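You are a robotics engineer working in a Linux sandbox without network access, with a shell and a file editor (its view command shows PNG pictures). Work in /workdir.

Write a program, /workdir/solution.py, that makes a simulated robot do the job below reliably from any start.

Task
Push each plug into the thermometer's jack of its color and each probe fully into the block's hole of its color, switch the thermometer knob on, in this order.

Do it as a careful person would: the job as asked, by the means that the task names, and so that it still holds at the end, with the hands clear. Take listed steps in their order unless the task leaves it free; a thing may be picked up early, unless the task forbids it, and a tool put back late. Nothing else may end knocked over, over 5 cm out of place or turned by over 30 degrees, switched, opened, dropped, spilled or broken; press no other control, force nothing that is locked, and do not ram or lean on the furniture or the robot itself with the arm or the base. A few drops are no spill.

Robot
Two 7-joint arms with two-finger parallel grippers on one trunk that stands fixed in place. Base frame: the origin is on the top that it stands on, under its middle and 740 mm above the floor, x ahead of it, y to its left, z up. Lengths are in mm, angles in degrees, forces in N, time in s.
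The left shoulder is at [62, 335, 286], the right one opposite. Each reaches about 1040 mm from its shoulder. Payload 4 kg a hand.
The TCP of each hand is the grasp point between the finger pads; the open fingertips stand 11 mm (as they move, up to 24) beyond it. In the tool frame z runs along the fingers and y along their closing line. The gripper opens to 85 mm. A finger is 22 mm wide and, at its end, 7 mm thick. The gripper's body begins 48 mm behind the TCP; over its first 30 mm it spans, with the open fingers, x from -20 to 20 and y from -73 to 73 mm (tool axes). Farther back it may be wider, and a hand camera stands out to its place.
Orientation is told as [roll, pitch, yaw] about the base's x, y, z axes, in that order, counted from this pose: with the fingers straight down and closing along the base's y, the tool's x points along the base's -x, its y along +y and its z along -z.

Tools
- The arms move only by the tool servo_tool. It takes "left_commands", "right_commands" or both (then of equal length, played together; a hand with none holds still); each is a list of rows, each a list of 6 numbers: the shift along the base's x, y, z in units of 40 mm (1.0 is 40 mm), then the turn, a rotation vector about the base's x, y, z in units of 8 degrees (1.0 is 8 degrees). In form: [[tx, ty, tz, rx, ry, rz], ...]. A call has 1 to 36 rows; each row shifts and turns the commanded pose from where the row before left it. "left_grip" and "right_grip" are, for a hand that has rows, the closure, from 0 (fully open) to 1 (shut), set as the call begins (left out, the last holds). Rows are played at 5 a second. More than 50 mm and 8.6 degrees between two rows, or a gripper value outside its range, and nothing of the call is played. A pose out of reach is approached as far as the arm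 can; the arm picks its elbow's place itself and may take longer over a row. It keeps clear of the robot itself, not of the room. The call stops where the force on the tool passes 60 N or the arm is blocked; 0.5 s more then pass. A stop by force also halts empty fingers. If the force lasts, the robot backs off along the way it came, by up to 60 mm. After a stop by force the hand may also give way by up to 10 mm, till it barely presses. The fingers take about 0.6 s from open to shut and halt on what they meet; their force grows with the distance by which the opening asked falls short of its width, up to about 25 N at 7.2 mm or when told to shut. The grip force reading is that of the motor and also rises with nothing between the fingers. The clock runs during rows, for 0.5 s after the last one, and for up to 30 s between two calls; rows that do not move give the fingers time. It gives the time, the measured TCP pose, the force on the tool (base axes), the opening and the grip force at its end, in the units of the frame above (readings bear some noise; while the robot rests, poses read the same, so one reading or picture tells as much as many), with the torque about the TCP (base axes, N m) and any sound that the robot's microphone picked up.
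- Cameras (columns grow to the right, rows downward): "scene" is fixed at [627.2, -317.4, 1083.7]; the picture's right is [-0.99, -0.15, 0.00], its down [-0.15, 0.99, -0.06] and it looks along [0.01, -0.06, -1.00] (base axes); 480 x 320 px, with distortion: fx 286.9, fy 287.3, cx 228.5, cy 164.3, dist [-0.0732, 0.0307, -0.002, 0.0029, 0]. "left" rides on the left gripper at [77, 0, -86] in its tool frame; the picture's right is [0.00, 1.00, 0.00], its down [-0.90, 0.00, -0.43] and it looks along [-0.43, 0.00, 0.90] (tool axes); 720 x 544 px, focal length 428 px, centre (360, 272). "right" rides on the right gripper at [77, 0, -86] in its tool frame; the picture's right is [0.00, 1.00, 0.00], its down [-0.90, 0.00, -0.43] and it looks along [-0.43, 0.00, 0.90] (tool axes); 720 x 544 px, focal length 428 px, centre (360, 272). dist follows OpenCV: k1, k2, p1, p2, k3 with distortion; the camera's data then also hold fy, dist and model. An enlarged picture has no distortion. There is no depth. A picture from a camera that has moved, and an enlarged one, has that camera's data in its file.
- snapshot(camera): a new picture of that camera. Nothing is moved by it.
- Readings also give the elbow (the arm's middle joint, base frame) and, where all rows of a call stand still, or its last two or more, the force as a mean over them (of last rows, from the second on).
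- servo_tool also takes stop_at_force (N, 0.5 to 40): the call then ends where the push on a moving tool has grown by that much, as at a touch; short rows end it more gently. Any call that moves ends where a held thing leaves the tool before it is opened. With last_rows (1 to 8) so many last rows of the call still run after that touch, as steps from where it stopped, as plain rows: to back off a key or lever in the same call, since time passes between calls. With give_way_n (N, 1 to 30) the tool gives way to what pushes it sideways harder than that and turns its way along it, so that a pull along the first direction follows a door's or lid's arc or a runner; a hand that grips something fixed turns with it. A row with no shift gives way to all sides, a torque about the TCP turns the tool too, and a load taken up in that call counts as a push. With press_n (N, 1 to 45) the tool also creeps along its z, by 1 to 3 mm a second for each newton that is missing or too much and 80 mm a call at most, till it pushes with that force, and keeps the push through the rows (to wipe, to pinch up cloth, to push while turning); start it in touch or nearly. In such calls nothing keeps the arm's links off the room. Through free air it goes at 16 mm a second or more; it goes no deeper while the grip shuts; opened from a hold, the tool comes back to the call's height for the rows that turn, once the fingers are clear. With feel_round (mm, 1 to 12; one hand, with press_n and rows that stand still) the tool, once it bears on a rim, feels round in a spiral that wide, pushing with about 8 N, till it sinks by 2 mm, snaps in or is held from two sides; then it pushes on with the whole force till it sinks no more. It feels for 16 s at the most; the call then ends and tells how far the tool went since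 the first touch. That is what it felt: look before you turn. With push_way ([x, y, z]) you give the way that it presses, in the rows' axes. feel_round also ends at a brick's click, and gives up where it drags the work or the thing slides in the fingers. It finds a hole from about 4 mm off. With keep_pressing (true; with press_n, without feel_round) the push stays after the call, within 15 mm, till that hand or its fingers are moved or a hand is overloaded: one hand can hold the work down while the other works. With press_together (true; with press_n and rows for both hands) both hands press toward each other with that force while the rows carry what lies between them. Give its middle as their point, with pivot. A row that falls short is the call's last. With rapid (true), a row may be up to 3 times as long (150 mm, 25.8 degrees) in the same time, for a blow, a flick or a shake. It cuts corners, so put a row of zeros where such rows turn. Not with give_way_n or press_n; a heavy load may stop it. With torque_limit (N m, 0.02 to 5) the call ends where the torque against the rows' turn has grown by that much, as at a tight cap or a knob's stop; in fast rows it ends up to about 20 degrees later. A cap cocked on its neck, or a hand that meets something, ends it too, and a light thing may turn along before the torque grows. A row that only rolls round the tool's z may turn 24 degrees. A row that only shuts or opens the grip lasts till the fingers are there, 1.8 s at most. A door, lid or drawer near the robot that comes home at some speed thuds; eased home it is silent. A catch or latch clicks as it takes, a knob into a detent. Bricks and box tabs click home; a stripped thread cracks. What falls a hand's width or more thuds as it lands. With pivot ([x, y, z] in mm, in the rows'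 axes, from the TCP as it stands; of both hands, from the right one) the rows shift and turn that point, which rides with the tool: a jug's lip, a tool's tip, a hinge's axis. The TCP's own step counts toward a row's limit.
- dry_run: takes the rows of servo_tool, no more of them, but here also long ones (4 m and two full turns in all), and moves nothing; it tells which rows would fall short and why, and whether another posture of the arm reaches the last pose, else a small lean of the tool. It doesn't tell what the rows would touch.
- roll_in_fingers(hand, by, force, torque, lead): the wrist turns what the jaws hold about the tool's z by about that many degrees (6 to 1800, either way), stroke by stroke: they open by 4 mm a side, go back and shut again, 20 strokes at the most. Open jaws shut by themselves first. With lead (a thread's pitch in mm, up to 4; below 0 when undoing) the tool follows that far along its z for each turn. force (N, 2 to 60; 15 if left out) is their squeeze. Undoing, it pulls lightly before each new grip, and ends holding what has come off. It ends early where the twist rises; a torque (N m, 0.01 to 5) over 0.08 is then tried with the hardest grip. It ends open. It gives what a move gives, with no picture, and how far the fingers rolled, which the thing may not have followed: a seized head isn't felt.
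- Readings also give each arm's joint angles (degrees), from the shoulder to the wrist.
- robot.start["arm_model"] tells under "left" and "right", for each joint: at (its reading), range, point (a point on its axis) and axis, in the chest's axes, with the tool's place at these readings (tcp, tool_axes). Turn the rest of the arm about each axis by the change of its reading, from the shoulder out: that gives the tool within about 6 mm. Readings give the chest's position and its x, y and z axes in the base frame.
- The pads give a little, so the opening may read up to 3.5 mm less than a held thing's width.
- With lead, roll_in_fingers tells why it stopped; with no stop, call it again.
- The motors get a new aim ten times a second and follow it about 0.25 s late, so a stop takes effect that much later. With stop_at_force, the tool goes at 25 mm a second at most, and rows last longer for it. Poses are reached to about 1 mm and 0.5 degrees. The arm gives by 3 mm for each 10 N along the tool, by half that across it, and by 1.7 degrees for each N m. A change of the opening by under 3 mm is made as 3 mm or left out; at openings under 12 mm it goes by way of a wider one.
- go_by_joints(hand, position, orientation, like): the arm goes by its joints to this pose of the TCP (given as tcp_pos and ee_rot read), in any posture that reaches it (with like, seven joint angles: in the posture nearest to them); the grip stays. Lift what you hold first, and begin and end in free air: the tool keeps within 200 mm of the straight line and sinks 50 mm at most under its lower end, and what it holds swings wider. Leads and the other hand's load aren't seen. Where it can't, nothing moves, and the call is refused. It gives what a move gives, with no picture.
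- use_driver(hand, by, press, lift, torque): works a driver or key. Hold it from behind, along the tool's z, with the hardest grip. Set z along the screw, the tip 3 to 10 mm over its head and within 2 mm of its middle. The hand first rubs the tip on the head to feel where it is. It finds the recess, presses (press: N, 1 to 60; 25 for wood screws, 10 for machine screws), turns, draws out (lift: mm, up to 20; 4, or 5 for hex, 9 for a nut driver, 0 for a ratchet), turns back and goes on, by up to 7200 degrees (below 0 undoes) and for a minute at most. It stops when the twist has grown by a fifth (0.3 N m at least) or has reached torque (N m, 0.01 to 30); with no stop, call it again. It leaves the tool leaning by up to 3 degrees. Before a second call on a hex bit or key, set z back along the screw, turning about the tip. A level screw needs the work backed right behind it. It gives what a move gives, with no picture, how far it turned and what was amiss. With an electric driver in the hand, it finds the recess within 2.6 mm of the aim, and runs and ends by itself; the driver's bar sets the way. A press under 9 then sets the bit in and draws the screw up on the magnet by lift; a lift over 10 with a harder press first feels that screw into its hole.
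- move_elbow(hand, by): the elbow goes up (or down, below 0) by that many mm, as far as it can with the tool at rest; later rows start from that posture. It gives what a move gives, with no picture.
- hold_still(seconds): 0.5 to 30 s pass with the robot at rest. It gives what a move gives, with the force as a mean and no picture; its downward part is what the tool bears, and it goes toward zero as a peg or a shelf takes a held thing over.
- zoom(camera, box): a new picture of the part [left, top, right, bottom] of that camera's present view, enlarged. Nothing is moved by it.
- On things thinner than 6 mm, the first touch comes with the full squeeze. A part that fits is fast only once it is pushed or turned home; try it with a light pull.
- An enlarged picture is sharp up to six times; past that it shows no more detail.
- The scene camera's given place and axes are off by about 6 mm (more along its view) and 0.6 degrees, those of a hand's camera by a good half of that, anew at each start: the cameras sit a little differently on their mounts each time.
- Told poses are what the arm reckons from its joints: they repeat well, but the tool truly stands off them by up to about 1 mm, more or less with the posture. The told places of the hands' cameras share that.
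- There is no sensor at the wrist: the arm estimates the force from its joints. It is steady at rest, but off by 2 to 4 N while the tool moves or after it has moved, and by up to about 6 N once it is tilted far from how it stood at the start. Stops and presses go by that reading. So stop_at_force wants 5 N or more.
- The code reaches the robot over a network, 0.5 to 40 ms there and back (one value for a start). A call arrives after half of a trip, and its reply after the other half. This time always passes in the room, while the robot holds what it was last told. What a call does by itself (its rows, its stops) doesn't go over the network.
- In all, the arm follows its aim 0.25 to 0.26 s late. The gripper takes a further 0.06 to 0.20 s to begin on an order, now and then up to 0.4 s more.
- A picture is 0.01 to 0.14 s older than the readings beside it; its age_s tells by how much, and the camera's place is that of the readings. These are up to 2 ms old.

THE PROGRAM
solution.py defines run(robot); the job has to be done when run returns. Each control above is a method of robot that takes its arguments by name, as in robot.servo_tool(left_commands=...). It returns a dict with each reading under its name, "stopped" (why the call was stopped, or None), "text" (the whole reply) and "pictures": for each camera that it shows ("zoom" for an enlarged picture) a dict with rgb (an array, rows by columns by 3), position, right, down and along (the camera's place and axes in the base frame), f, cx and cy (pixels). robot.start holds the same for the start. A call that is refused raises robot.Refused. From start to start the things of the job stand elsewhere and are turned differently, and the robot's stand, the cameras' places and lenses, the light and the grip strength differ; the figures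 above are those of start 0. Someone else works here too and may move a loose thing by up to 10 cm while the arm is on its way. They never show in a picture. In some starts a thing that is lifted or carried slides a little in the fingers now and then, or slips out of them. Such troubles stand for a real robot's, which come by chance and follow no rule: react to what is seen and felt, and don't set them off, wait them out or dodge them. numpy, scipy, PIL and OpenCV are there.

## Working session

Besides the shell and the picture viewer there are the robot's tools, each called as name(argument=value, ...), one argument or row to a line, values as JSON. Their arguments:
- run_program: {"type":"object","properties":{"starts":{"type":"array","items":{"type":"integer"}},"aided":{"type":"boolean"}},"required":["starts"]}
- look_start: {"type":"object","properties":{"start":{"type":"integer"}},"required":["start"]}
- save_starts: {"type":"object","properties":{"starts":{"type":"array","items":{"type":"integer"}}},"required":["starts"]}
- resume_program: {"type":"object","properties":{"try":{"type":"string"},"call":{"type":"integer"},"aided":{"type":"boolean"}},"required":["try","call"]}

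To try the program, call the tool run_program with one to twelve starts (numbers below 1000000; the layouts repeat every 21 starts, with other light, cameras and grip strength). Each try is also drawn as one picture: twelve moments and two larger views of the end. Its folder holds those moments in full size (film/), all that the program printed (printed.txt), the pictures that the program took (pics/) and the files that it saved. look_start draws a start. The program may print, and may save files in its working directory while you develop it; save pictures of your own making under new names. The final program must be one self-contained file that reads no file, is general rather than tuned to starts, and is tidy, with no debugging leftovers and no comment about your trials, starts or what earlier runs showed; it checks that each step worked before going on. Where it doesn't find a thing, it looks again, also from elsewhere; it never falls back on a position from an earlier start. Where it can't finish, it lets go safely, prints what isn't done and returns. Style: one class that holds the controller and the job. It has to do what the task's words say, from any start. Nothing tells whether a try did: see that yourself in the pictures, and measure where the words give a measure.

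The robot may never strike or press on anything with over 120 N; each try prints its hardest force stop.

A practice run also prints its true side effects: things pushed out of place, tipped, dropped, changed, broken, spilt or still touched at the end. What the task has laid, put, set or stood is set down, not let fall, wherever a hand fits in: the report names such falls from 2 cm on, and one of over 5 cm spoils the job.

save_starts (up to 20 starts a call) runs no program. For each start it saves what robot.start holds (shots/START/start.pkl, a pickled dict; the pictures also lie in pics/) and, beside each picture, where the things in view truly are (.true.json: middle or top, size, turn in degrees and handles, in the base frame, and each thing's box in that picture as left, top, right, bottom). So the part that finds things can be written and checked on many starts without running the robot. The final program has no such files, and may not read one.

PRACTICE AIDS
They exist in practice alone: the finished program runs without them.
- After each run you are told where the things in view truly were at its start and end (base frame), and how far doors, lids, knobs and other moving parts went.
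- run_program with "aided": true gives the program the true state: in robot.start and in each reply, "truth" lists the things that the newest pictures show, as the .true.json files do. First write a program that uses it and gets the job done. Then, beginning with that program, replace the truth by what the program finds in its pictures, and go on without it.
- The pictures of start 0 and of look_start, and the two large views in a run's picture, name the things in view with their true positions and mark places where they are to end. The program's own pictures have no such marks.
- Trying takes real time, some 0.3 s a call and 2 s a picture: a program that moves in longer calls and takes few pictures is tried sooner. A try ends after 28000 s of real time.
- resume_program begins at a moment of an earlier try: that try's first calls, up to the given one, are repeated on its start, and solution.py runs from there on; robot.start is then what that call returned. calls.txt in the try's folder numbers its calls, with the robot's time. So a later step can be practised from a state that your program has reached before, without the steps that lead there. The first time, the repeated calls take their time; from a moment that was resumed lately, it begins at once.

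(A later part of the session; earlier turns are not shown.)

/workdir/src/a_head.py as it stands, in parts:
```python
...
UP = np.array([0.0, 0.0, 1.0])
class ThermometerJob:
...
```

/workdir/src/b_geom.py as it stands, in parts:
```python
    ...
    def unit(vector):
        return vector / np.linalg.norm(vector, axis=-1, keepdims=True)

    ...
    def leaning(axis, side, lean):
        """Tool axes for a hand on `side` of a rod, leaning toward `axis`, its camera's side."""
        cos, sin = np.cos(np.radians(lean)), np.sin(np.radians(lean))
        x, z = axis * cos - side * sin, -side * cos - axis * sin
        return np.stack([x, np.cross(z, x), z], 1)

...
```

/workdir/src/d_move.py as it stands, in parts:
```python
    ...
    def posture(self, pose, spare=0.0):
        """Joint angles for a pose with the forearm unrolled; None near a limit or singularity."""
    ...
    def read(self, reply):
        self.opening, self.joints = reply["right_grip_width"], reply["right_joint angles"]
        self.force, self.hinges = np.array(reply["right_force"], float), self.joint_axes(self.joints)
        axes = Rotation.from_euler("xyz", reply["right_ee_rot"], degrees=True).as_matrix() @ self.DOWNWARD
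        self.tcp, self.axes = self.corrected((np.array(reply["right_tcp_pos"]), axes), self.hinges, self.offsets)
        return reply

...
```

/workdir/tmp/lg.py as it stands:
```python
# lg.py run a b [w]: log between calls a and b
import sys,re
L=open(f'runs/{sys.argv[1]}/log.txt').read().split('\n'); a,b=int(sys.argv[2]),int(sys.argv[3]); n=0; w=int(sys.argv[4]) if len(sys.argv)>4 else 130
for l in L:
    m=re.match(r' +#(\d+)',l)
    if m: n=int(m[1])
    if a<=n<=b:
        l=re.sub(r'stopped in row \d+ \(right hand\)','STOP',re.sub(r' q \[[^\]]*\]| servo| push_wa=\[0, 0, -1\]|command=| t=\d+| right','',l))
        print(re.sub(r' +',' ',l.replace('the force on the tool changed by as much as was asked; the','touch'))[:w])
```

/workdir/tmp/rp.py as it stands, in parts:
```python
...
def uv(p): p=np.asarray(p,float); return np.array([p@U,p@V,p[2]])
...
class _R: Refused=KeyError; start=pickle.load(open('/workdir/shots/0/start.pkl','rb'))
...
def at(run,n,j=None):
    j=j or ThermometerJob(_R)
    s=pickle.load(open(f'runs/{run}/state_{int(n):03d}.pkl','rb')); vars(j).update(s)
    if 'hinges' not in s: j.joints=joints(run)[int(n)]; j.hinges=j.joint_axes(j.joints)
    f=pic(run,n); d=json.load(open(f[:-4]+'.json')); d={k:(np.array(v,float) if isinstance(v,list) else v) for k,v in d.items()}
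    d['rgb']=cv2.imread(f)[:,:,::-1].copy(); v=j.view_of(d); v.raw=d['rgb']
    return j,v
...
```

```bash
cd /workdir && export PYTHONPATH=$PYTHONPATH:tmp; cat > tmp/t81.py <<'EOF'
from rp import *
import collections
j=ThermometerJob(_R)
print(_R.start['arm_model']['right']['range'],j.upper,j.fore,j.hand)
for run in sys.argv[1:]:
    L=open(f'runs/{run}/log.txt').read().split('\n'); q=None; o=[]; n=0
    for l in L:
        m=re.match(r' +#(\d+)',l)
        if m:
            if int(m[1])>n+1: o.append('R%d'%(n+1))
            n=int(m[1])
        m=re.search(r' q \[([^]]*)\]',l)
        if m: q=np.array(m[1].split(),int)
        if 'go_by' in l and 'right' in l: o.append('G%d'%n)
        if l.startswith('> hover') and (q[5]<0 or abs(q[4])>80 or q[1]<0 or abs(q[2])>80): o.append('%d:%s'%(n,','.join(map(str,q))))
    print(run[-2:],' '.join(o)[:420])
EOF
python3 tmp/t81.py 036_start{44,47,50,52,53,55,56,57,59,60,61,62}
```

```text
Traceback (most recent call last):
  File "/workdir/tmp/t81.py", line 3, in <module>
    j=ThermometerJob(_R)
                     ^^
NameError: name '_R' is not defined
```

```bash
cd /workdir && export PYTHONPATH=$PYTHONPATH:tmp; sed -i 's/^import collections/from rp import _R/' tmp/t81.py; python3 tmp/t81.py 036_start{44,47,50,52,53,55,56,57,59,60,61,62}
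```

```text
[[-175.0, 175.0], [-126.0, 126.0], [-175.0, 175.0], [2.0, 145.0], [-175.0, 175.0], [-117.0, 117.0], [-175.0, 175.0]] 420.81222653340296 314.426986755272 309.5004038769578
44 20:-8,18,20,128,130,-38,-67 35:-12,26,32,117,129,-52,-56 93:30,17,33,132,120,-30,-82 142:-20,56,29,55,131,-75,-84 156:-17,39,32,94,130,-63,-64 206:-10,62,46,49,118,-72,-111 220:-15,37,34,98,129,-61,-62 282:-17,69,48,28,122,-71,-145 345:-30,61,10,40,150,-68,-116 365:-12,64,59,52,106,-89,-79 386:1,62,69,71,102,-89,-71 405:50,43,85,128,112,-78,-39 R417 G418 469:27,20,59,135,119,-46,-58 516:-13,48,50,84,119,-77,-59 573:-
47 G1454 G1456 G1458 G1460 G1462 G1666
50 337:-64,49,-82,124,45,41,28 518:-29,54,7,56,149,-68,-91 532:-15,14,23,134,132,-40,-58 R658 G661 R664 G667 R670 R676 R682 697:14,25,61,131,129,-62,-28 887:-17,57,25,52,137,-64,-115 901:-28,50,20,66,138,-70,-78 1035:-2,19,29,128,127,-41,-63 1156:-9,64,35,39,138,-62,-152 1172:-16,53,18,58,139,-67,-94 1305:-9,34,34,104,128,-56,-64 G1336 G1338 G1340 G1342 G1344
52 20:-4,18,21,128,129,-38,-69 35:-15,41,39,91,127,-67,-61 79:13,23,33,123,130,-50,-54 126:-18,58,28,51,131,-75,-88 140:-19,38,31,95,131,-62,-63 208:-15,60,48,56,115,-73,-100 222:-11,40,44,96,124,-67,-58 272:-16,68,45,30,126,-70,-146 286:-77,67,-84,93,54,64,35 337:-22,56,16,52,145,-61,-116 R349 G350 R353 G354 R357 G358 R361 G362 R365 G366 R369 G370 R373 G374 R377 G378 R381 G382 R385 G386 398:13,56,81,91,103,-92,-61 401:
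53 145:-83,44,-81,129,45,35,21 194:-24,58,11,48,148,-62,-119 208:91,-33,104,136,25,26,42 G253 G274
55 G4 23:16,22,39,125,122,-42,-69 70:30,22,27,122,125,-30,-94 84:-3,19,37,130,127,-46,-55 131:-13,59,41,53,120,-79,-85 145:-14,41,42,94,124,-68,-57 194:-11,63,49,48,115,-74,-110 208:-76,66,-82,92,52,63,37
56 
57 845:-30,58,15,47,143,-76,-87 949:6,26,30,91,141,-61,-97 G953
59 318:-28,64,12,32,149,-70,-121 338:-10,65,59,50,106,-88,-82 358:0,62,68,70,101,-89,-71 G375
60 G221 G291
61 71:-54,80,-86,76,42,79,77 94:-54,81,-89,75,45,81,76 114:-52,74,-81,50,54,77,48 128:-85,63,-94,123,61,56,10 181:-23,58,19,49,141,-64,-115 195:-85,60,-88,117,55,54,21 246:-19,62,23,40,147,-60,-148 261:103,-74,76,123,60,71,22 G319
62 205:101,-78,66,135,-109,-75,164 R216 G217 R220 R224 R228 R232 R236 G237 R240 G241 R244 G245 R248 G249 R252 G253 G264 334:-66,92,-127,132,-105,-96,156 R347 G348
```

```bash
cd /workdir && export PYTHONPATH=$PYTHONPATH:tmp; cat > tmp/t82.py <<'EOF'
from rp import *
j,v=at('036_start44',13)
o=j.unit((j.racks['plug'].centre-j.shoulder)*(1,1,0))
for R,H in((450,0),(500,0),(550,0),(550,40),(600,0)):
  for lean in (0,20,30,40,50):
    ax=j.leaning(UP,-o,90-lean); p=(j.shoulder+R*o+H*UP,ax); q=j.posture(p)
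    print(R,H,lean,uv(p[0]),None if q is None else q.round(),end=' | ')
  print()
print(j.posture((j.shoulder+390*o+50*UP,j.leaning(o,UP,0))),j.leaning(o,UP,0),j.leaning(UP,-o,90))
EOF
python3 tmp/t82.py | sed 's/  */ /g'; python3 tmp/lg.py 036_start44 1 20 | head -0; grep -m14 ' q \[' runs/036_start44/log.txt | cut -c1-100
```

```text
450 0 0 [606.4 114.5 285.8] [-2. 20. 0. 85. 0. 74. -0.] | 450 0 20 [606.4 114.5 285.8] [ -2. 8. -0. 106. 0. 46. 0.] | 450 0 30 [606.4 114.5 285.8] [ -2. 3. 0. 116. 0. 31. -0.] | 450 0 40 [606.4 114.5 285.8] [ 178. 1. -180. 126. 0. 14. 0.] | 450 0 50 [606.4 114.5 285.8] None | 
500 0 0 [643.2 148.4 285.8] [-2. 27. 0. 75. 0. 78. -0.] | 500 0 20 [643.2 148.4 285.8] [-2. 14. 0. 98. 0. 48. -0.] | 500 0 30 [643.2 148.4 285.8] [ -2. 9. 0. 109. 0. 32. -0.] | 500 0 40 [643.2 148.4 285.8] [ -2. 6. 0. 119. 0. 15. -0.] | 500 0 50 [643.2 148.4 285.8] [ -2. 5. 0. 129. 0. -4. -0.] | 
550 0 0 [679.9 182.3 285.8] [-2. 34. 0. 62. 0. 83. 0.] | 550 0 20 [679.9 182.3 285.8] [-2. 20. -0. 89. 0. 51. 0.] | 550 0 30 [679.9 182.3 285.8] [ -2. 16. -0. 100. 0. 34. 0.] | 550 0 40 [679.9 182.3 285.8] [ -2. 12. -0. 111. 0. 16. 0.] | 550 0 50 [679.9 182.3 285.8] [ -2. 11. -0. 122. 0. -3. 0.] | 
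550 40 0 [679.9 182.3 325.8] [-2. 34. 0. 56. 0. 90. 0.] | 550 40 20 [679.9 182.3 325.8] [-2. 19. -0. 83. 0. 58. 0.] | 550 40 30 [679.9 182.3 325.8] [-2. 13. -0. 95. 0. 41. 0.] | 550 40 40 [679.9 182.3 325.8] [ -2. 9. -0. 107. 0. 24. 0.] | 550 40 50 [679.9 182.3 325.8] [ -2. 7. -0. 117. 0. 5. 0.] | 
600 0 0 [716.6 216.2 285.8] [-2. 43. 0. 47. 0. 90. -0.] | 600 0 20 [716.6 216.2 285.8] [-2. 27. 0. 78. 0. 54. 0.] | 600 0 30 [716.6 216.2 285.8] [-2. 22. 0. 91. 0. 37. -0.] | 600 0 40 [716.6 216.2 285.8] [ -2. 18. 0. 103. 0. 19. -0.] | 600 0 50 [716.6 216.2 285.8] [ -2. 17. 0. 113. 0. -0. -0.] | 
[-2.3 11. 0. 88.8 0. 80.2 -0. ] [[ 1. -0. -0.]
 [-0. -1. 0.]
 [-0. 0. -1.]] [[ 1. -0. 0.]
 [-0. -1. -0.]
 [ 0. 0. -1.]]
    #1 t=2 go_by hand=left positio=[150, 20, 420] orienta=[0, 0, -30] like=[70, 0, 0, 100, 0, 80, 12
    #2 t=9 servo command=30 [530.6 114.4 400.9] q [-15  -6 -17 100  -4  60   4] F [ 1.9  0.1 -0. ] w
    #4 t=12 servo command=10 [694.2 145.5 232.9] q [-37  28 -22  94 -23  47  78] F [ 2.6 -0.9  1.2] 
    #6 t=15 servo command=10 [751.9 190.3 245.2] q [-26  52 -24  45  -4  90 100] F [ 1.7 -1.8  1.5] 
    #8 t=19 servo command=18 [595.5 185.  196.4] q [ 57  23  53 128 -42   1  14] F [2.3 0.3 0.5] w 8
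    #10 t=24 servo command=12 [694.8 117.5 123.3] q [-50  48 -17 111 105 -46 -30] F [ 0.9 -0.1  0.1]
    #12 t=27 servo command=10 [614.1  90.5 346.3] q [   0    9   24   94  153  -70 -104] F [ 1.3 -0.
    #14 t=30 servo command=11 [867.8  64.5 302.4] q [ -15   34   31   73  134  -65 -111] F [ 1.2  0.
    #16 t=33 servo command=3 grip=0.0 [867.8  64.5 302.2] q [ -15   34   31   73  134  -65 -111] F [
    #17 t=35 servo command=11 [612.6  90.1 346.6] q [   3    9   27   95  152  -70 -104] F [1.5 0.2 
    #19 t=39 servo command=9 [560.2  45.  143.6] q [ -8  18  20 128 130 -38 -67] F [ 2.7 -0.1 -0.1] 
    #21 t=42 servo command=3 grip=0.47 [560.3  45.1 143.8] q [ -8  18  20 128 130 -38 -67] F [ 3.1 -
    #22 t=44 servo command=8 [558.  108.   79.3] q [  33   39   46  112  141  -46 -117] F [ 0.2 -0.2
    #24 t=46 servo command=3 grip=0.73 [558.1 108.   79.4] q [  32   38   46  112  141  -45 -117] F Exception ignored on flushing sys.stdout:
BrokenPipeError: [Errno 32] Broken pipe
```

```bash
cd /workdir && export PYTHONPATH=$PYTHONPATH:tmp; python3 tmp/lg.py 036_start61 64 106 120 | grep -v 'grip=0\|^loose\|snap'; python3 tmp/lg.py 036_start61 320 345 120 | grep '^[<>]' | grep -v '^> hover';  python3 tmp/pv.py 036_start61 0.6 3 13 67 74 90 98 323
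```

```text
 #64 9 [622.5 92.2 345.9] F [-0.1 -2.4 0.5] w 85.3 
> inspect ((green,plug))
 #66 9 [582.7 141.8 143.7] F [1.3 0.8 2.1] w 84.8 
< inspect (<green plug c=[583.7 212.1 6. ] hd=115 sl=0 m=0.06>,<view 67>)
 truth [584.1 209.3 6. ] hd 115.0 tilt 88 err [ 0.5 1. -0. ]
< choose_grip None
< choose_grip None
> examine (<green plug c=[583.7 212.1 6. ] hd=115 sl=0 m=0.06>,<view 67>)
 #68 16 [484.8 185.1 123. ] F [-2.1 -2.9 0.4] w 85.3 
 #70 24 [661.8 145.5 122.5] F [1.6 0.3 2.5] w 85.3 
< examine <green plug c=[583.3 212.3 5.9] hd=115 sl=-0 m=0.12>
 truth [584.1 209.3 6. ] hd 115.0 tilt 88 err [ 0.1 1.1 -0.1]
< choose_grip None
< choose_grip <grip -25 -90 6 r0 cost 93>
> hover (<green plug c=[583.3 212.3 5.9] hd=115 sl=-0 m=0.12>,<view 67>,<grip -25 -90 6 r0 cost 93>)
 #73 22 [567.7 205.8 82.9] F [-0.1 1.6 2.3] w 45.2 
< hover <green plug c=[583.3 212. 5.9] hd=115 sl=-0 m=0.08>
 truth [584.1 209.3 6. ] hd 115.0 tilt 88 err [ 0.1 0.9 -0.1]
> pick (<green plug c=[583.3 212. 5.9] hd=115 sl=-0 m=0.08>,<grip -25 -90 6 r0 cost -1>)
 #76 3 [568.7 205.6 48.9] F [-1.6 -1.4 13.5] w 42.4 
 #77 2 [568.2 205.4 48.6] F [ 0. -0.7 12.6] w 42.4 
 #78 7 stop_at=6 [567.5 204.6 47.7] F [-1.6 -0.2 -0.5] w 42.0 STOP: touch 
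 #79 7 stop_at=6 [567.5 204.1 30.2] F [0.4 2.2 1.1] w 42.0 
 #80 4 grip=1.0 [567.5 204.9 30.3] F [0.2 1.4 1.9] w 0.0 
 #82 3 [546.2 193.7 79.6] F [ 0.3 -0.4 -0.6] w 41.6 
!! pick the fingers did not close on it alone
> install ((green,plug))
> clear_socket ((green,plug))
 #84 14 [712.1 133.6 170.6] F [ 0.7 1.4 -0.1] w 84.8 
< cord_near None
> sweep (((green,plug)))
 #87 9 [624.3 92. 345.5] F [ 0.6 -0.9 1.4] w 84.8 
> inspect ((green,plug))
 #89 9 [587.7 140.6 143.9] F [ 1.5 -0.9 2. ] w 84.8 
< inspect (<green plug c=[588.1 210.4 6. ] hd=108 sl=0 m=0.06>,<view 90>)
 truth [588.3 207.9 6. ] hd 108.0 tilt 89 err [ 0.4 0.6 -0. ]
< choose_grip None
< choose_grip None
> examine (<green plug c=[588.1 210.4 6. ] hd=108 sl=0 m=0.06>,<view 90>)
 #91 16 [489.5 183.8 122.6] F [-1. 0.6 -0.8] w 84.8 
 #93 24 [665.7 144.9 123.2] F [0.8 0.6 1.4] w 84.8 
< examine <green plug c=[587.7 210.3 5.9] hd=108 sl=-0 m=0.17>
 truth [588.3 207.9 6. ] hd 108.0 tilt 89 err [ 0. 0.5 -0.1]
< choose_grip None
< choose_grip <grip 25 90 -6 r0 cost 114>
> hover (<green plug c=[587.7 210.3 5.9] hd=108 sl=-0 m=0.17>,<view 90>,<grip 25 90 -6 r0 cost 114>)
 #96 18 [571.4 204.4 82.3] F [ 1.4 -2.4 1.2] w 44.8 
< hover <green plug c=[588.2 210.3 5.9] hd=108 sl=-0 m=0.07>
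 truth [588.3 207.9 6. ] hd 108.0 tilt 89 err [ 0.5 0.5 -0.1]
> pick (<green plug c=[588.2 210.3 5.9] hd=108 sl=-0 m=0.07>,<grip 25 90 -6 r0 cost -1>)
 #99 3 [572.1 206.4 49.6] F [-0.1 -2.8 12.3] w 42.4 
 #100 2 [572.3 205.6 49.4] F [-0.4 -3.3 12.2] w 42.4 
 #101 7 stop_at=6 [571.8 205.4 49.4] F [-1.6 -0.5 1.8] w 42.0 STOP: touch 
 #102 7 stop_at=6 [571.8 205.3 48.7] F [-1.6 -1.3 1.4] w 42.0 STOP: touch 
 #103 7 stop_at=6 [572.2 204.1 30.5] F [-1.3 1.1 0.8] w 42.0 
 #104 4 grip=1.0 [572.2 204.1 30.9] F [-0.8 -0.8 0.9] w 0.0 
 #106 3 [550.8 197.7 81.1] F [0.7 0. 0.9] w 42.0 
!! pick the fingers did not close on it alone
> install ((yellow,plug))
> clear_socket ((yellow,plug))
> inspect ((green,plug))
< inspect (<green plug c=[587.3 218.6 6. ] hd=116 sl=0 m=0.06>,<view 323>)
< choose_grip None
< choose_grip <grip -20 0 0 r0 cost 3>
< hover <green plug c=[587.4 218.4 6. ] hd=116 sl=0 m=0.06>
> pick (<green plug c=[587.4 218.4 6. ] hd=116 sl=0 m=0.06>,<grip -20 0 0 r0 cost -1>)
> lay_down ()
> let_go (<green plug c=[555.8 92.6 6. ] hd=120 sl=0>)
> inspect ((green,plug))
< inspect (<green plug c=[554.4 92. 6. ] hd=122 sl=0 m=0.06>,<view 337>)
< choose_grip <grip 33 0 6 r0 cost 0>
< hover <green plug c=[554.3 92. 6. ] hd=122 sl=-0 m=0.08>
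> pick (<green plug c=[554.3 92. 6. ] hd=122 sl=-0 m=0.08>,<grip 33 0 6 r0 cost -1>)
```

View /workdir/tmp/a.png

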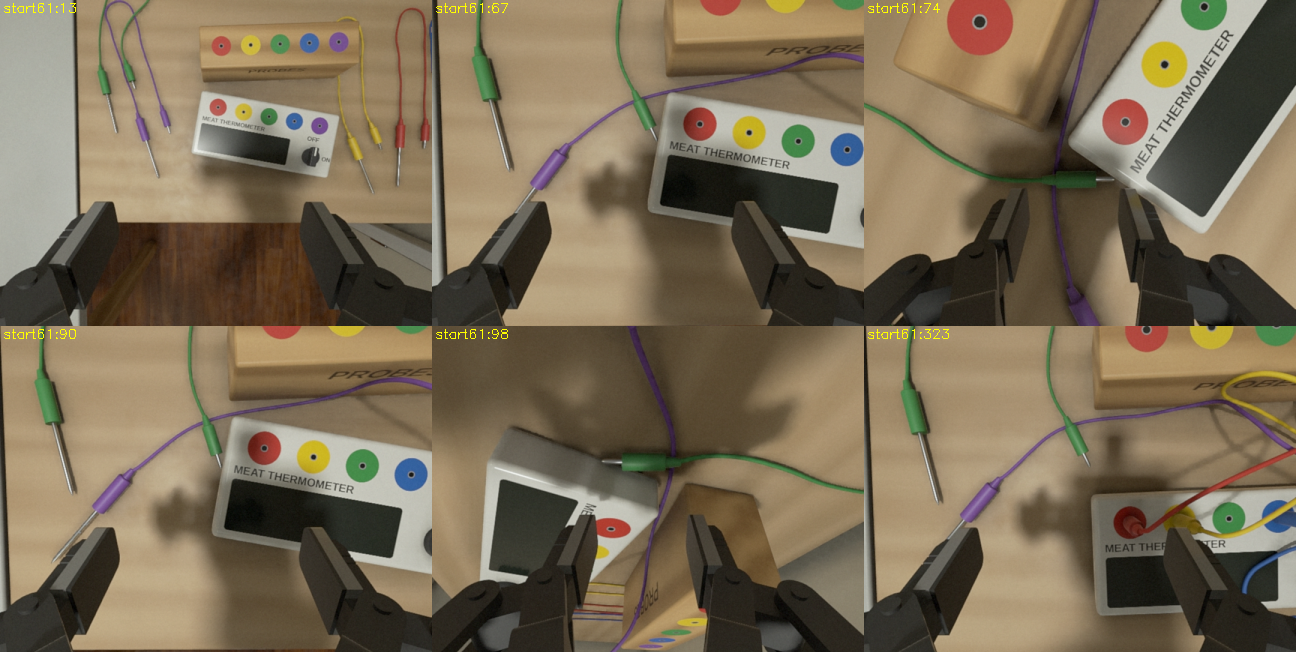

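```bash
cd /workdir; wc -l src/*.py; cat src/a_head.py src/a2_init.py src/b_geom.py
```

```text
   19 src/a2_init.py
   50 src/a_head.py
   58 src/b_geom.py
  423 src/c_see.py
  335 src/d_move.py
  763 src/e_job.py
    9 src/x_one.py
    5 src/x_order.py
   68 src/z_dev.py
 1730 total
"""Plugs five leads into a thermometer, stands their probes in a block and switches it on.

The right arm does the work and finds everything with its hand camera. A plug or probe (a
"part") is gripped from above with the hand leaning toward its cord, so that it can be stood
upright with the hand clear of the work. A part that lies out of reach for that grip is first
fetched and laid down in front of the thermometer. Lengths are in mm and angles in degrees.
"""
from collections import Counter
from contextlib import suppress
from itertools import product
from types import SimpleNamespace as Record

import cv2
import numpy as np
from scipy.optimize import least_squares
from scipy.spatial.transform import Rotation

UP = np.array([0.0, 0.0, 1.0])


class ThermometerJob:
    # Each colour's hue, its tolerance and its vividness, in log-chroma.
    COLOURS = {"red": (8, 26, 0.62), "yellow": (265, 32, 0.42), "green": (200, 36, 0.50),
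               "blue": (132, 28, 0.40), "purple": (70, 32, 0.50)}
    # Blurred against wood, these colours pass through grey and lose so many pixels at an edge.
    THINNING = {"blue": 0.7}
    # The parts: radius and half length of the body, length of the pin or needle, the depth down to
    # which that is loose in its socket, and the height of the rear end over the rack when the
    # part is home, as seen and as felt.
    PARTS = {"plug": Record(radius=6.0, half=14.0, pin=14.0, loose=3.0, height=28.5, felt=27.3),
             "probe": Record(radius=7.0, half=20.0, pin=70.0, loose=22.0, height=39.2, felt=39.2)}
    # Length of the cone in which a needle ends.
    POINT = 5.0
    # Thermometer and block: height, and reach in front of and behind the row of sockets.
    RACKS = {"plug": Record(top=34.0, front=84.0, back=20.0),
             "probe": Record(top=80.0, front=30.0, back=30.0)}
    RACK_HALF, SOCKET_STEP, DISC_RADIUS = 115.0, 42.0, 14.0
    KNOB_PLACE, KNOB_TOP = (78.0, -52.0), 53.0
    TABLE_DEPTH = 425.0
    # How far apart a lead's ends may be with its cord slack, and how high the parts are carried.
    SLACK_REACH, CARRY_HEIGHT = 255.0, {"plug": 110.0, "probe": 190.0}
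    # How far a row lowers a tip that feels its way; a probe tilts in the pads if it lands hard.
    FEELING_STEP = {"plug": 3.0, "probe": 1.2}
    # The hand camera and the middle of the pads, in the tool frame.
    CAMERA, PADS = np.array([77.0, 0.0, -86.0]), np.array([0.0, 0.0, 14.0])
    # The tool's axes where its orientation reads zero.
    DOWNWARD = np.diag([-1.0, 1.0, -1.0])
    # A part that sticks in its socket is rocked through these tilts: away from the hand, and sideways.
    ROCKING = ((1.5, 0), (4, 0), (7, 0), (2, 2.5), (2, -2.5), (-2, 0), (-5, 0), (1.5, 0))

    class Setback(Exception):
        """A step did not work out and has to be tried afresh."""

    def __init__(self, robot):
        self.robot = robot
        model = robot.start["arm_model"]["right"]
        joints = np.array(model["point"] + [model["tcp"]]) + robot.start["chest position"]
        self.shoulder = np.array([*joints[0, :2], joints[1, 2]])
        self.upper, self.fore, self.hand = np.linalg.norm(np.diff(joints[1::2], axis=0), axis=1)
        self.links = list(zip(joints, np.array(model["axis"]), model["at"]))
        self.mount, self.offsets = np.zeros(6), np.zeros(7)
        self.table, self.span, self.overview = None, None, []
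        self.held, self.held_width, self.source, self.upward, self.heard = None, 0.0, None, None, set()
        self.racks, self.loose, self.missed = {}, {}, []
        self.seated, self.proud, self.from_right = set(), set(), set()
        self.pulls, self.switched_on = Counter(), False
        self.troubles = self.Setback, robot.Refused, ValueError
        self.read(robot.start)

    # ------------------------------------------------------------------ geometry

    @staticmethod
    def unit(vector):
        return vector / np.linalg.norm(vector, axis=-1, keepdims=True)

    @staticmethod
    def heading(angle):
        angle = np.radians(angle)
        return np.stack([np.cos(angle), np.sin(angle), np.zeros_like(angle)], -1)

    @staticmethod
    def bearing(vector):
        return float(np.degrees(np.arctan2(vector[1], vector[0])))

    @staticmethod
    def wrap(angle):
        return (angle + 180) % 360 - 180

    @staticmethod
    def turn(axis, angle):
        return Rotation.from_rotvec(np.radians(angle) * np.asarray(axis, float)).as_matrix()

    @staticmethod
    def angle_between(a, b):
        return float(np.degrees(np.arctan2(np.linalg.norm(np.cross(a, b)), a @ b)))

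    @staticmethod
    def leaning(axis, side, lean):
        """Tool axes for a hand on `side` of a rod, leaning toward `axis`, its camera's side."""
        cos, sin = np.cos(np.radians(lean)), np.sin(np.radians(lean))
        x, z = axis * cos - side * sin, -side * cos - axis * sin
        return np.stack([x, np.cross(z, x), z], 1)

    def joint_axes(self, angles):
        """A point on each of the arm's joint axes, and their directions, at these joint angles."""
        turned, shift, points, ways = np.eye(3), np.zeros(3), [], []
        for (point, axis, zero), angle in zip(self.links, angles):
            points.append(turned @ point + shift)
            ways.append(turned @ axis)
            step = self.turn(ways[-1], angle - zero)
            turned, shift = step @ turned, step @ (shift - points[-1]) + points[-1]
        return np.array(points), np.array(ways)

    @staticmethod
    def corrected(pose, hinges, offsets):
        """Where a told pose on the hand truly is, if the joints read off by small angles."""
        spins = np.radians(offsets)[:, None] * hinges[1]
        return (pose[0] + np.cross(spins, pose[0] - hinges[0]).sum(0),
                Rotation.from_rotvec(spins.sum(0)).as_matrix() @ pose[1])

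    def on_rack(self, rack, along, behind=0.0):
        """A point of a rack's top, measured from the middle of its row of sockets."""
        return rack.centre + along * self.heading(rack.yaw) + behind * self.heading(rack.yaw + 90)

    def socket(self, rack, colour):
        return self.on_rack(rack, (rack.order.index(colour) - 2) * self.SOCKET_STEP)
```

```bash
cd /workdir; cat src/d_move.py
```

```text
    # ------------------------------------------------------------------ reach and clearance

    def posture(self, pose, spare=0.0):
        """Joint angles for a pose with the forearm unrolled; None near a limit or singularity."""
        tcp, axes = pose
        line = tcp - self.hand * axes[:, 2] - self.shoulder
        reach = np.linalg.norm(line)
        if not 300 < reach < self.upper + self.fore - 9 - spare:
            return None
        at_shoulder, at_wrist = (np.degrees(np.arccos((a * a + reach ** 2 - b * b) / (2 * a * reach)))
                                 for a, b in ((self.upper, self.fore), (self.fore, self.upper)))
        bend = self.angle_between(line, axes[:, 2]) - at_wrist
        if not -40 < bend < 112 - spare / 2:
            return None
        hinge = self.unit(np.cross(line, axes[:, 2]))
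        arm = self.turn(hinge, -at_shoulder) @ line / reach
        roll = np.degrees(np.arctan2(axes[:, 0] @ hinge, -axes[:, 1] @ hinge))
        if abs(roll) > 160 - spare or arm[2] < -0.2:
            return None
        swing = self.bearing(arm)
        twist = np.degrees(np.arctan2(hinge @ np.cross(self.heading(swing + 90), arm),
                                      hinge @ self.heading(swing + 90)))
        return np.array([swing, self.angle_between(arm, UP), twist, at_shoulder + at_wrist, 0, bend, roll])

    def strain(self, pose):
        """A cost for poses close to the shoulder, or with the wrist straight or rolled far."""
        joints = self.posture(pose)
        return 1.5 * max(0, joints[3] - 108) + 0.5 * max(0, 10 - joints[5]) + max(0, -100 - joints[6])

    def hand_balls(self, opening):
        """Balls (x, y, z, radius in the tool frame) that cover the fingers, and the rest."""
        tip, half = self.finger_reach(opening), opening / 2
        fingers = [(x, side * (half + 3.5), tip - z, 4.5)
                   for x, side, z in product((-7, 0, 7), (-1, 1), (4, 12, 20, 28))]
        body = [(0, side * y, z, radius) for side in (-1, 1) for y, z, radius in (
            (half + 9, tip - 32, 12), (half + 17, tip - 54, 14), (half / 2 + 38, -55, 15),
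            (52, -74, 17), (24, -68, 21), (0, -68, 21))]
        body += [(x, y, z, 6) for x, y, z in product((75, 93), (-9, 9), (-106, -84))]
        body += [(58, y, -148, 26) for y in (-26, 0, 26)]
        body += [(-42, y, z, 15) for y, z in product((-10, 10), (-97, -120))]
        body += [(0, 0, -z, 46) for z in range(125, 330, 40)]
        return np.array(fingers, float), np.array(body, float)

    def rod_distance(self, points, part):
        """How far points are from a part's surface."""
        size = self.PARTS[part.kind]
        offset = points - part.centre
        along = offset @ part.axis
        return np.min([np.linalg.norm(offset - np.clip(along, low, high)[:, None] * part.axis, axis=1) - radius
                       for low, high, radius in ((3 - size.half, size.half, size.radius),
                                                 (-size.half - size.pin, size.half + 10, 2.2))], 0)

    def clearance(self, pose, balls, table=True):
        """The least gap between balls on the tool and the table, wall, racks and seated parts."""
        points = pose[0] + balls[:, :3] @ pose[1].T
        gaps = [points[:, 2] if table else np.full(len(points), np.inf)]
        if self.table:
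            inward = (points - self.table.front) @ self.table.inward
            gaps.append(self.TABLE_DEPTH - inward)
            # Nothing is known of the room beside the table, so the arm does not stretch out there.
            gaps.append(np.maximum(inward + 110, 850 - np.linalg.norm((points - self.shoulder)[:, :2], axis=1)))
        boxes = [(self.on_rack(rack, 0, (rack.back - rack.front) / 2), rack.yaw, self.RACK_HALF,
                  (rack.back + rack.front) / 2, rack.top) for rack in self.racks.values()]
        if "plug" in self.racks:
            meter = self.racks["plug"]
            boxes.append((self.on_rack(meter, *self.KNOB_PLACE), meter.yaw, 8, 15, self.KNOB_TOP))
        for centre, yaw, length, width, top in boxes:
            local = np.abs((points - centre) @ self.turn(UP, yaw)) - (length, width, 0)
            local[:, 2] = points[:, 2] - top
            gaps.append(np.linalg.norm(np.maximum(local, 0), axis=1) + np.minimum(local.max(1), 0))
        gaps += [self.rod_distance(points, self.seated_part(*name)) for name in self.seated]
        return float((np.min(gaps, 0) - balls[:, 3]).min())

    @staticmethod
    def between(start, end, about, step, turn=7.5):
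        """Poses from after `start` up to `end` that carry the tool's point `about` straight."""
        first, last = (tcp + axes @ about for tcp, axes in (start, end))
        spin = Rotation.from_matrix(end[1] @ start[1].T).as_rotvec(degrees=True)
        length = np.linalg.norm(last - first) + np.radians(np.linalg.norm(spin)) * np.linalg.norm(about)
        count = int(max(1, np.ceil(length / step), np.ceil(np.linalg.norm(spin) / turn)))
        shares = np.arange(1, count + 1) / count
        turned = Rotation.from_rotvec(np.outer(shares, spin), degrees=True).as_matrix() @ start[1]
        return [(first + share * (last - first) - axes @ about, axes) for share, axes in zip(shares, turned)]

    def drawn_in(self, poses, about, centre, limit):
        """The poses, shifted level so that the tool's point `about` strays no farther from
        `centre` than `limit`, or than it is in the first or last of them."""
        offsets = [tcp + axes @ about - centre for tcp, axes in poses]
        limit = max(limit, np.linalg.norm(offsets[0]), np.linalg.norm(offsets[-1]))
        excess = [np.linalg.norm(offset[:2]) - np.sqrt(max(limit ** 2 - offset[2] ** 2, 0)) for offset in offsets]
        return [(tcp - max(over, 0) * self.unit(offset * (1, 1, 0)), axes)
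                for (tcp, axes), offset, over in zip(poses, offsets, excess)]

    def raised(self, pose, level, draw, ease):
        """A pose lifted to `level`, drawn toward the shoulder and eased toward an unbent wrist."""
        tcp, axes = pose
        lift, outward = max(level - tcp[2], 0), self.unit((tcp - self.shoulder) * (1, 1, 0))
        easy = self.unit(outward / 2 - UP)
        tilt = self.turn(self.unit(np.cross(axes[:, 2], easy)),
                         ease * min(lift / 80, 1) * self.angle_between(axes[:, 2], easy))
        return tcp + lift * UP - outward * min(draw, lift / 2), tilt @ axes

    def route(self, goal, height):
        """Poses that lead to the goal at `height` or as much above it as needed; None if none."""
        start, balls = (self.tcp, self.axes), np.vstack(self.hand_balls(self.opening))
        if self.held:
            size = self.PARTS[self.held.kind]
            rod = self.held.centre + np.outer(np.linspace(2 - size.half - size.pin, size.half, 9), self.held.axis)
            balls = np.vstack([balls, np.c_[rod, np.full(9, 3.0)]])
        margin = min(8.0, self.clearance(start, balls) - 1.5, self.clearance(goal, balls) - 1.5)
        middle = (start[0] + goal[0]) / 2
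        outward = self.unit((middle - self.shoulder) * (1, 1, 0))
        upright = (self.shoulder * (1, 1, 0) + outward * min(540, (middle - self.shoulder) @ outward)
                   + middle[2] * UP, self.leaning(outward, UP, 0))
        for ease, via, rise, draw in product((0, 0.4, 0.8), ([], [upright]), (0, 30, 70, 120, 180), (0, 60)):
            level = max(height, min(start[0][2], goal[0][2])) + rise
            stops = [start] + [self.raised(pose, level, draw, ease) for pose in [start] + via + [goal]] + [goal]
            poses = [start] + [pose for a, b in zip(stops, stops[1:]) if a[0] is not b[0]
                               for pose in self.between(a, b, np.zeros(3), 22 if self.held else 36)]
            poses = self.drawn_in(poses, -self.hand * UP, self.shoulder, self.upper + self.fore - 25)
            if self.held and (self.held.colour, "plug") in self.seated:
                poses = self.drawn_in(poses, self.held.centre + 30 * self.held.axis,
                                      self.socket(self.racks["plug"], self.held.colour) + 40 * UP, self.SLACK_REACH)
            poses = [pose for a, b in zip(poses, poses[1:]) for pose in self.between(a, b, np.zeros(3), 45, 8)]
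            joints = [self.posture(pose) for pose in poses]
            wound = np.sum(self.wrap(np.diff([self.bearing(axes[:, 1]) for _, axes in poses])))
            if (all(q is not None for q in joints[6:] + joints[-1:]) and not (self.held and abs(wound) > 240)
                    and np.all(np.abs(np.diff([q[6] for q in joints if q is not None])) < 60)
                    and all(self.clearance(pose, balls) >= margin for pose in poses)):
                return poses
        return None

    # ------------------------------------------------------------------ motion

    def read(self, reply):
        self.opening, self.joints = reply["right_grip_width"], reply["right_joint angles"]
        self.force, self.hinges = np.array(reply["right_force"], float), self.joint_axes(self.joints)
        axes = Rotation.from_euler("xyz", reply["right_ee_rot"], degrees=True).as_matrix() @ self.DOWNWARD
        self.tcp, self.axes = self.corrected((np.array(reply["right_tcp_pos"]), axes), self.hinges, self.offsets)
        return reply

    def play(self, poses, rest=0, **options):
        """Leads the tool through poses, then rests for some rows. Returns the last reply."""
        rows, (tcp, axes) = [], (self.tcp, self.axes)
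        for pose in poses:
            spin = Rotation.from_matrix(pose[1] @ axes.T).as_rotvec(degrees=True)
            rows.append([*((pose[0] - tcp) / 40).tolist(), *(spin / 8).tolist()])
            tcp, axes = pose
        rows += [[0.0] * 6] * rest
        for first in range(0, len(rows), 36):
            reply = self.read(self.robot.servo_tool(right_commands=rows[first:first + 36], **options))
            self.heard |= {sound for sound in ("snap", "pop") if sound in reply["text"]}
            if reply["stopped"]:
                break
        return reply

    def move(self, pose, step=20.0, about=(0.0, 0.0, 0.0), **options):
        return self.play(self.between((self.tcp, self.axes), pose, np.array(about), step), **options)

    def shift(self, offset, step=20.0, **options):
        return self.move((self.tcp + offset, self.axes), step, **options)

    def settle(self, pose, about):
        """Moves to a pose and trims what the arm misses sideways at the tool's point `about`."""
        self.move(pose, about=about, rest=1)
        for _ in range(2):
            miss = (pose[0] + pose[1] @ about - self.tcp - self.axes @ about) * (1, 1, 0)
            if np.linalg.norm(miss) < 0.8:
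                break
            self.shift(miss, rest=1)

    def open_to(self, width):
        return self.play([], rest=3, right_grip=float(np.clip(1 - width / 85, 0, 1)))

    def ease_off(self):
        """Takes back a press, which otherwise outlasts its call."""
        self.play([], rest=6, press_n=4, push_way=[0, 0, -1])

    def lower(self, depth, early, step=3.0):
        """Lowers the hand till it touches something. True if it did.

        The force reading can jump as the arm sets off, so a touch in the first `early` mm
        only counts when it comes again.
        """
        top = self.tcp[2]
        for _ in range(3):
            touched = self.shift((top - depth - self.tcp[2]) * UP, step, stop_at_force=6)["stopped"]
            if not touched or top - self.tcp[2] > early:
                break
        return bool(touched)

    def travel(self, goal, height=0.0):
        """Goes to a pose by a clear route."""
        for _ in range(5):
            poses = self.route(goal, height)
            if poses:
                stopped = self.play(poses, rest=1)["stopped"] or ""
                self.check_hold()
                if np.linalg.norm(self.tcp - goal[0]) < 5 and np.trace(self.axes.T @ goal[1]) > 2.997:
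                    return
                # A tug of the cord reads as if the part had left the fingers.
                if "left the tool" in stopped:
                    continue
            elif self.held:
                break
            self.unwind(self.tcp * (1, 1, 0) + max(self.tcp[2], 190) * UP, self.axes)
        raise self.Setback("the hand does not get where it is sent")

    def unwind(self, tcp, axes):
        """Lifts the hand and takes it to a pose, or near it, with the arm in its usual posture."""
        self.shift(max(0, 190 - self.tcp[2]) * UP)
        angles = Rotation.from_matrix(axes @ self.DOWNWARD).as_euler("xyz", degrees=True)
        for draw in (0, 60, 120):
            place = tcp + draw * self.unit((self.shoulder - tcp) * (1, 1, 0))
            joints = self.posture((place, axes))
            if joints is None:
                continue
            for like in (joints.tolist(), self.joints):
                with suppress(self.robot.Refused):
                    self.read(self.robot.go_by_joints(hand="right", position=place.tolist(),
                                                      orientation=angles.tolist(), like=like))
                    return

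    def go_home(self):
        """Takes the empty hand up and back over the table's edge, with the elbow overhead."""
        outward = self.unit((self.racks["plug"].centre - self.shoulder) * (1, 1, 0))
        home = self.shoulder + 390 * outward + 50 * UP, self.leaning(outward, UP, 0)
        with suppress(self.Setback):
            self.travel(home, self.safe_height())
        if np.abs(self.posture(home) - self.joints).max() > 60:
            self.unwind(*home)

    def check_hold(self):
        if self.held and self.opening < 0.6 * self.held_width:
            raise self.Setback("it slipped from the fingers")

    # ------------------------------------------------------------------ looking about

    def look(self):
        return self.view_of(self.robot.snapshot(camera="right")["pictures"]["right"])

    def look_closely(self, view, point):
        """An enlarged picture of a point of the tool frame, which an ordinary view helps to aim."""
        x, y = self.project(view, view.tool[0] + view.tool[1] @ point).round().astype(int).tolist()
        y = min(y, view.shade.shape[0] - 45)
        return self.view_of(self.robot.zoom(camera="right", box=[x - 60, y - 45, x + 60, y + 45])["pictures"]["zoom"])

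    def safe_height(self):
        """How high the empty hand travels to pass over the cords of what is seated."""
        return max([120.0] + [self.RACKS[kind].top + 150 for _, kind in self.seated])

    def look_at(self, target, distance, tilt=12.0, swing=0.0):
        """Takes a picture of a place from about that distance, tilt and swing round it."""
        home = self.table.yaw - 90 if self.table else self.bearing(self.shoulder - target)
        balls = np.vstack(self.hand_balls(self.opening))
        choices = product((0, 40, 90, 160), (0, -12, 12, 24), (0, -25, 25, -50, 50, -75))
        for farther, steeper, aside in sorted(choices, key=lambda c: c[0] / 3 + abs(c[1]) + abs(c[2]) / 3):
            side, slant = self.heading(home + swing + aside), np.radians(tilt + steeper)
            axes = self.leaning(UP, side, 74.5 - tilt - steeper)
            camera = target + (distance + farther) * (UP * np.cos(slant) + side * np.sin(slant))
            pose = camera - axes @ self.CAMERA, axes
            if (self.posture(pose, 10) is not None and self.clearance(pose, balls) > 30
                    and self.route(pose, self.safe_height())):
                self.travel(pose, self.safe_height())
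                return self.look()
        raise self.Setback("no place to look from")

    def update_racks(self, view):
        """Measures anew the racks that the view shows, and returns their kinds."""
        seen = set()
        for kind, rack in self.racks.items():
            for half in (10, 130):
                found = self.find_rack(view, kind, rack.centre, half, rack)
                found = found and self.refine_rack(view, found)
                if found:
                    self.racks[kind] = found
                    seen.add(kind)
                    break
        return seen

    def survey(self):
        """Finds the thermometer, the block and the table, and calibrates the hand camera."""
        for direction in (5, -20, 30, 5):
            target = (self.shoulder + 520 * self.heading(direction)) * (1, 1, 0)
            view = self.look_at(target, 520, 10 if direction else 25)
            racks = {kind: self.find_rack(view, kind, target, 320) for kind in self.RACKS}
            table = all(racks.values()) and self.find_table(view, racks["plug"])
            if table:
                break
        else:
            raise self.Setback("the thermometer and the block are not to be seen")
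        self.racks, self.table = racks, table
        middle = sum(rack.centre for rack in racks.values()) / 2
        views = [view] + [self.look_at(middle, *stance)
                          for stance in ((300, 15, 0), (300, 8, 45), (280, 25, -60), (240, 42, 0))]
        self.update_racks(views[1])
        mount, offsets, error = self.calibrate(views)
        if error > 0.6:
            raise self.Setback("the pictures of the sockets do not agree")
        self.mount, self.offsets = mount, offsets
        for view in views:
            view.origin, view.axes = self.mounted(view, mount, offsets)
        self.play([], rest=1)
        self.update_racks(views[1])
        self.table = self.find_table(views[0], self.racks["plug"]) or self.table

    def note_parts(self, view, colours):
        """Remembers where the view shows loose parts, and returns the names of those."""
        found = {}
        for colour in colours:
            for part in reversed(self.find_parts(view, colour)):
                found[colour, part.kind] = part
        self.loose.update(found)
        return set(found)

    def table_point(self, along, inward):
        """A point of the table, measured along it from the thermometer and in from its edge."""
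        middle = (self.racks["plug"].centre - self.table.front) @ self.table.along
        return self.table.front + (middle + along) * self.table.along + inward * self.table.inward

    def sweep(self, wanted, looks=1):
        """Looks over the table, part by part, till all the wanted parts have been seen."""
        self.loose, self.overview = {}, []
        if self.joints[1] < -20:
            self.go_home()
        for along, inward, distance, tilt, swing in ((-90, 190, 460, 8, 0), (230, 180, 430, 15, -30),
                                                     (0, 230, 380, 0, 0), (-200, 200, 380, 15, 40),
                                                     (380, 220, 400, 20, -45), (0, 80, 380, 25, 0)):
            view = self.look_at(self.table_point(along, inward), distance, tilt, swing)
            self.update_racks(view)
            self.note_parts(view, self.COLOURS)
            self.overview.append(view)
            if set(wanted) <= set(self.loose) and len(self.overview) >= looks:
                break
```

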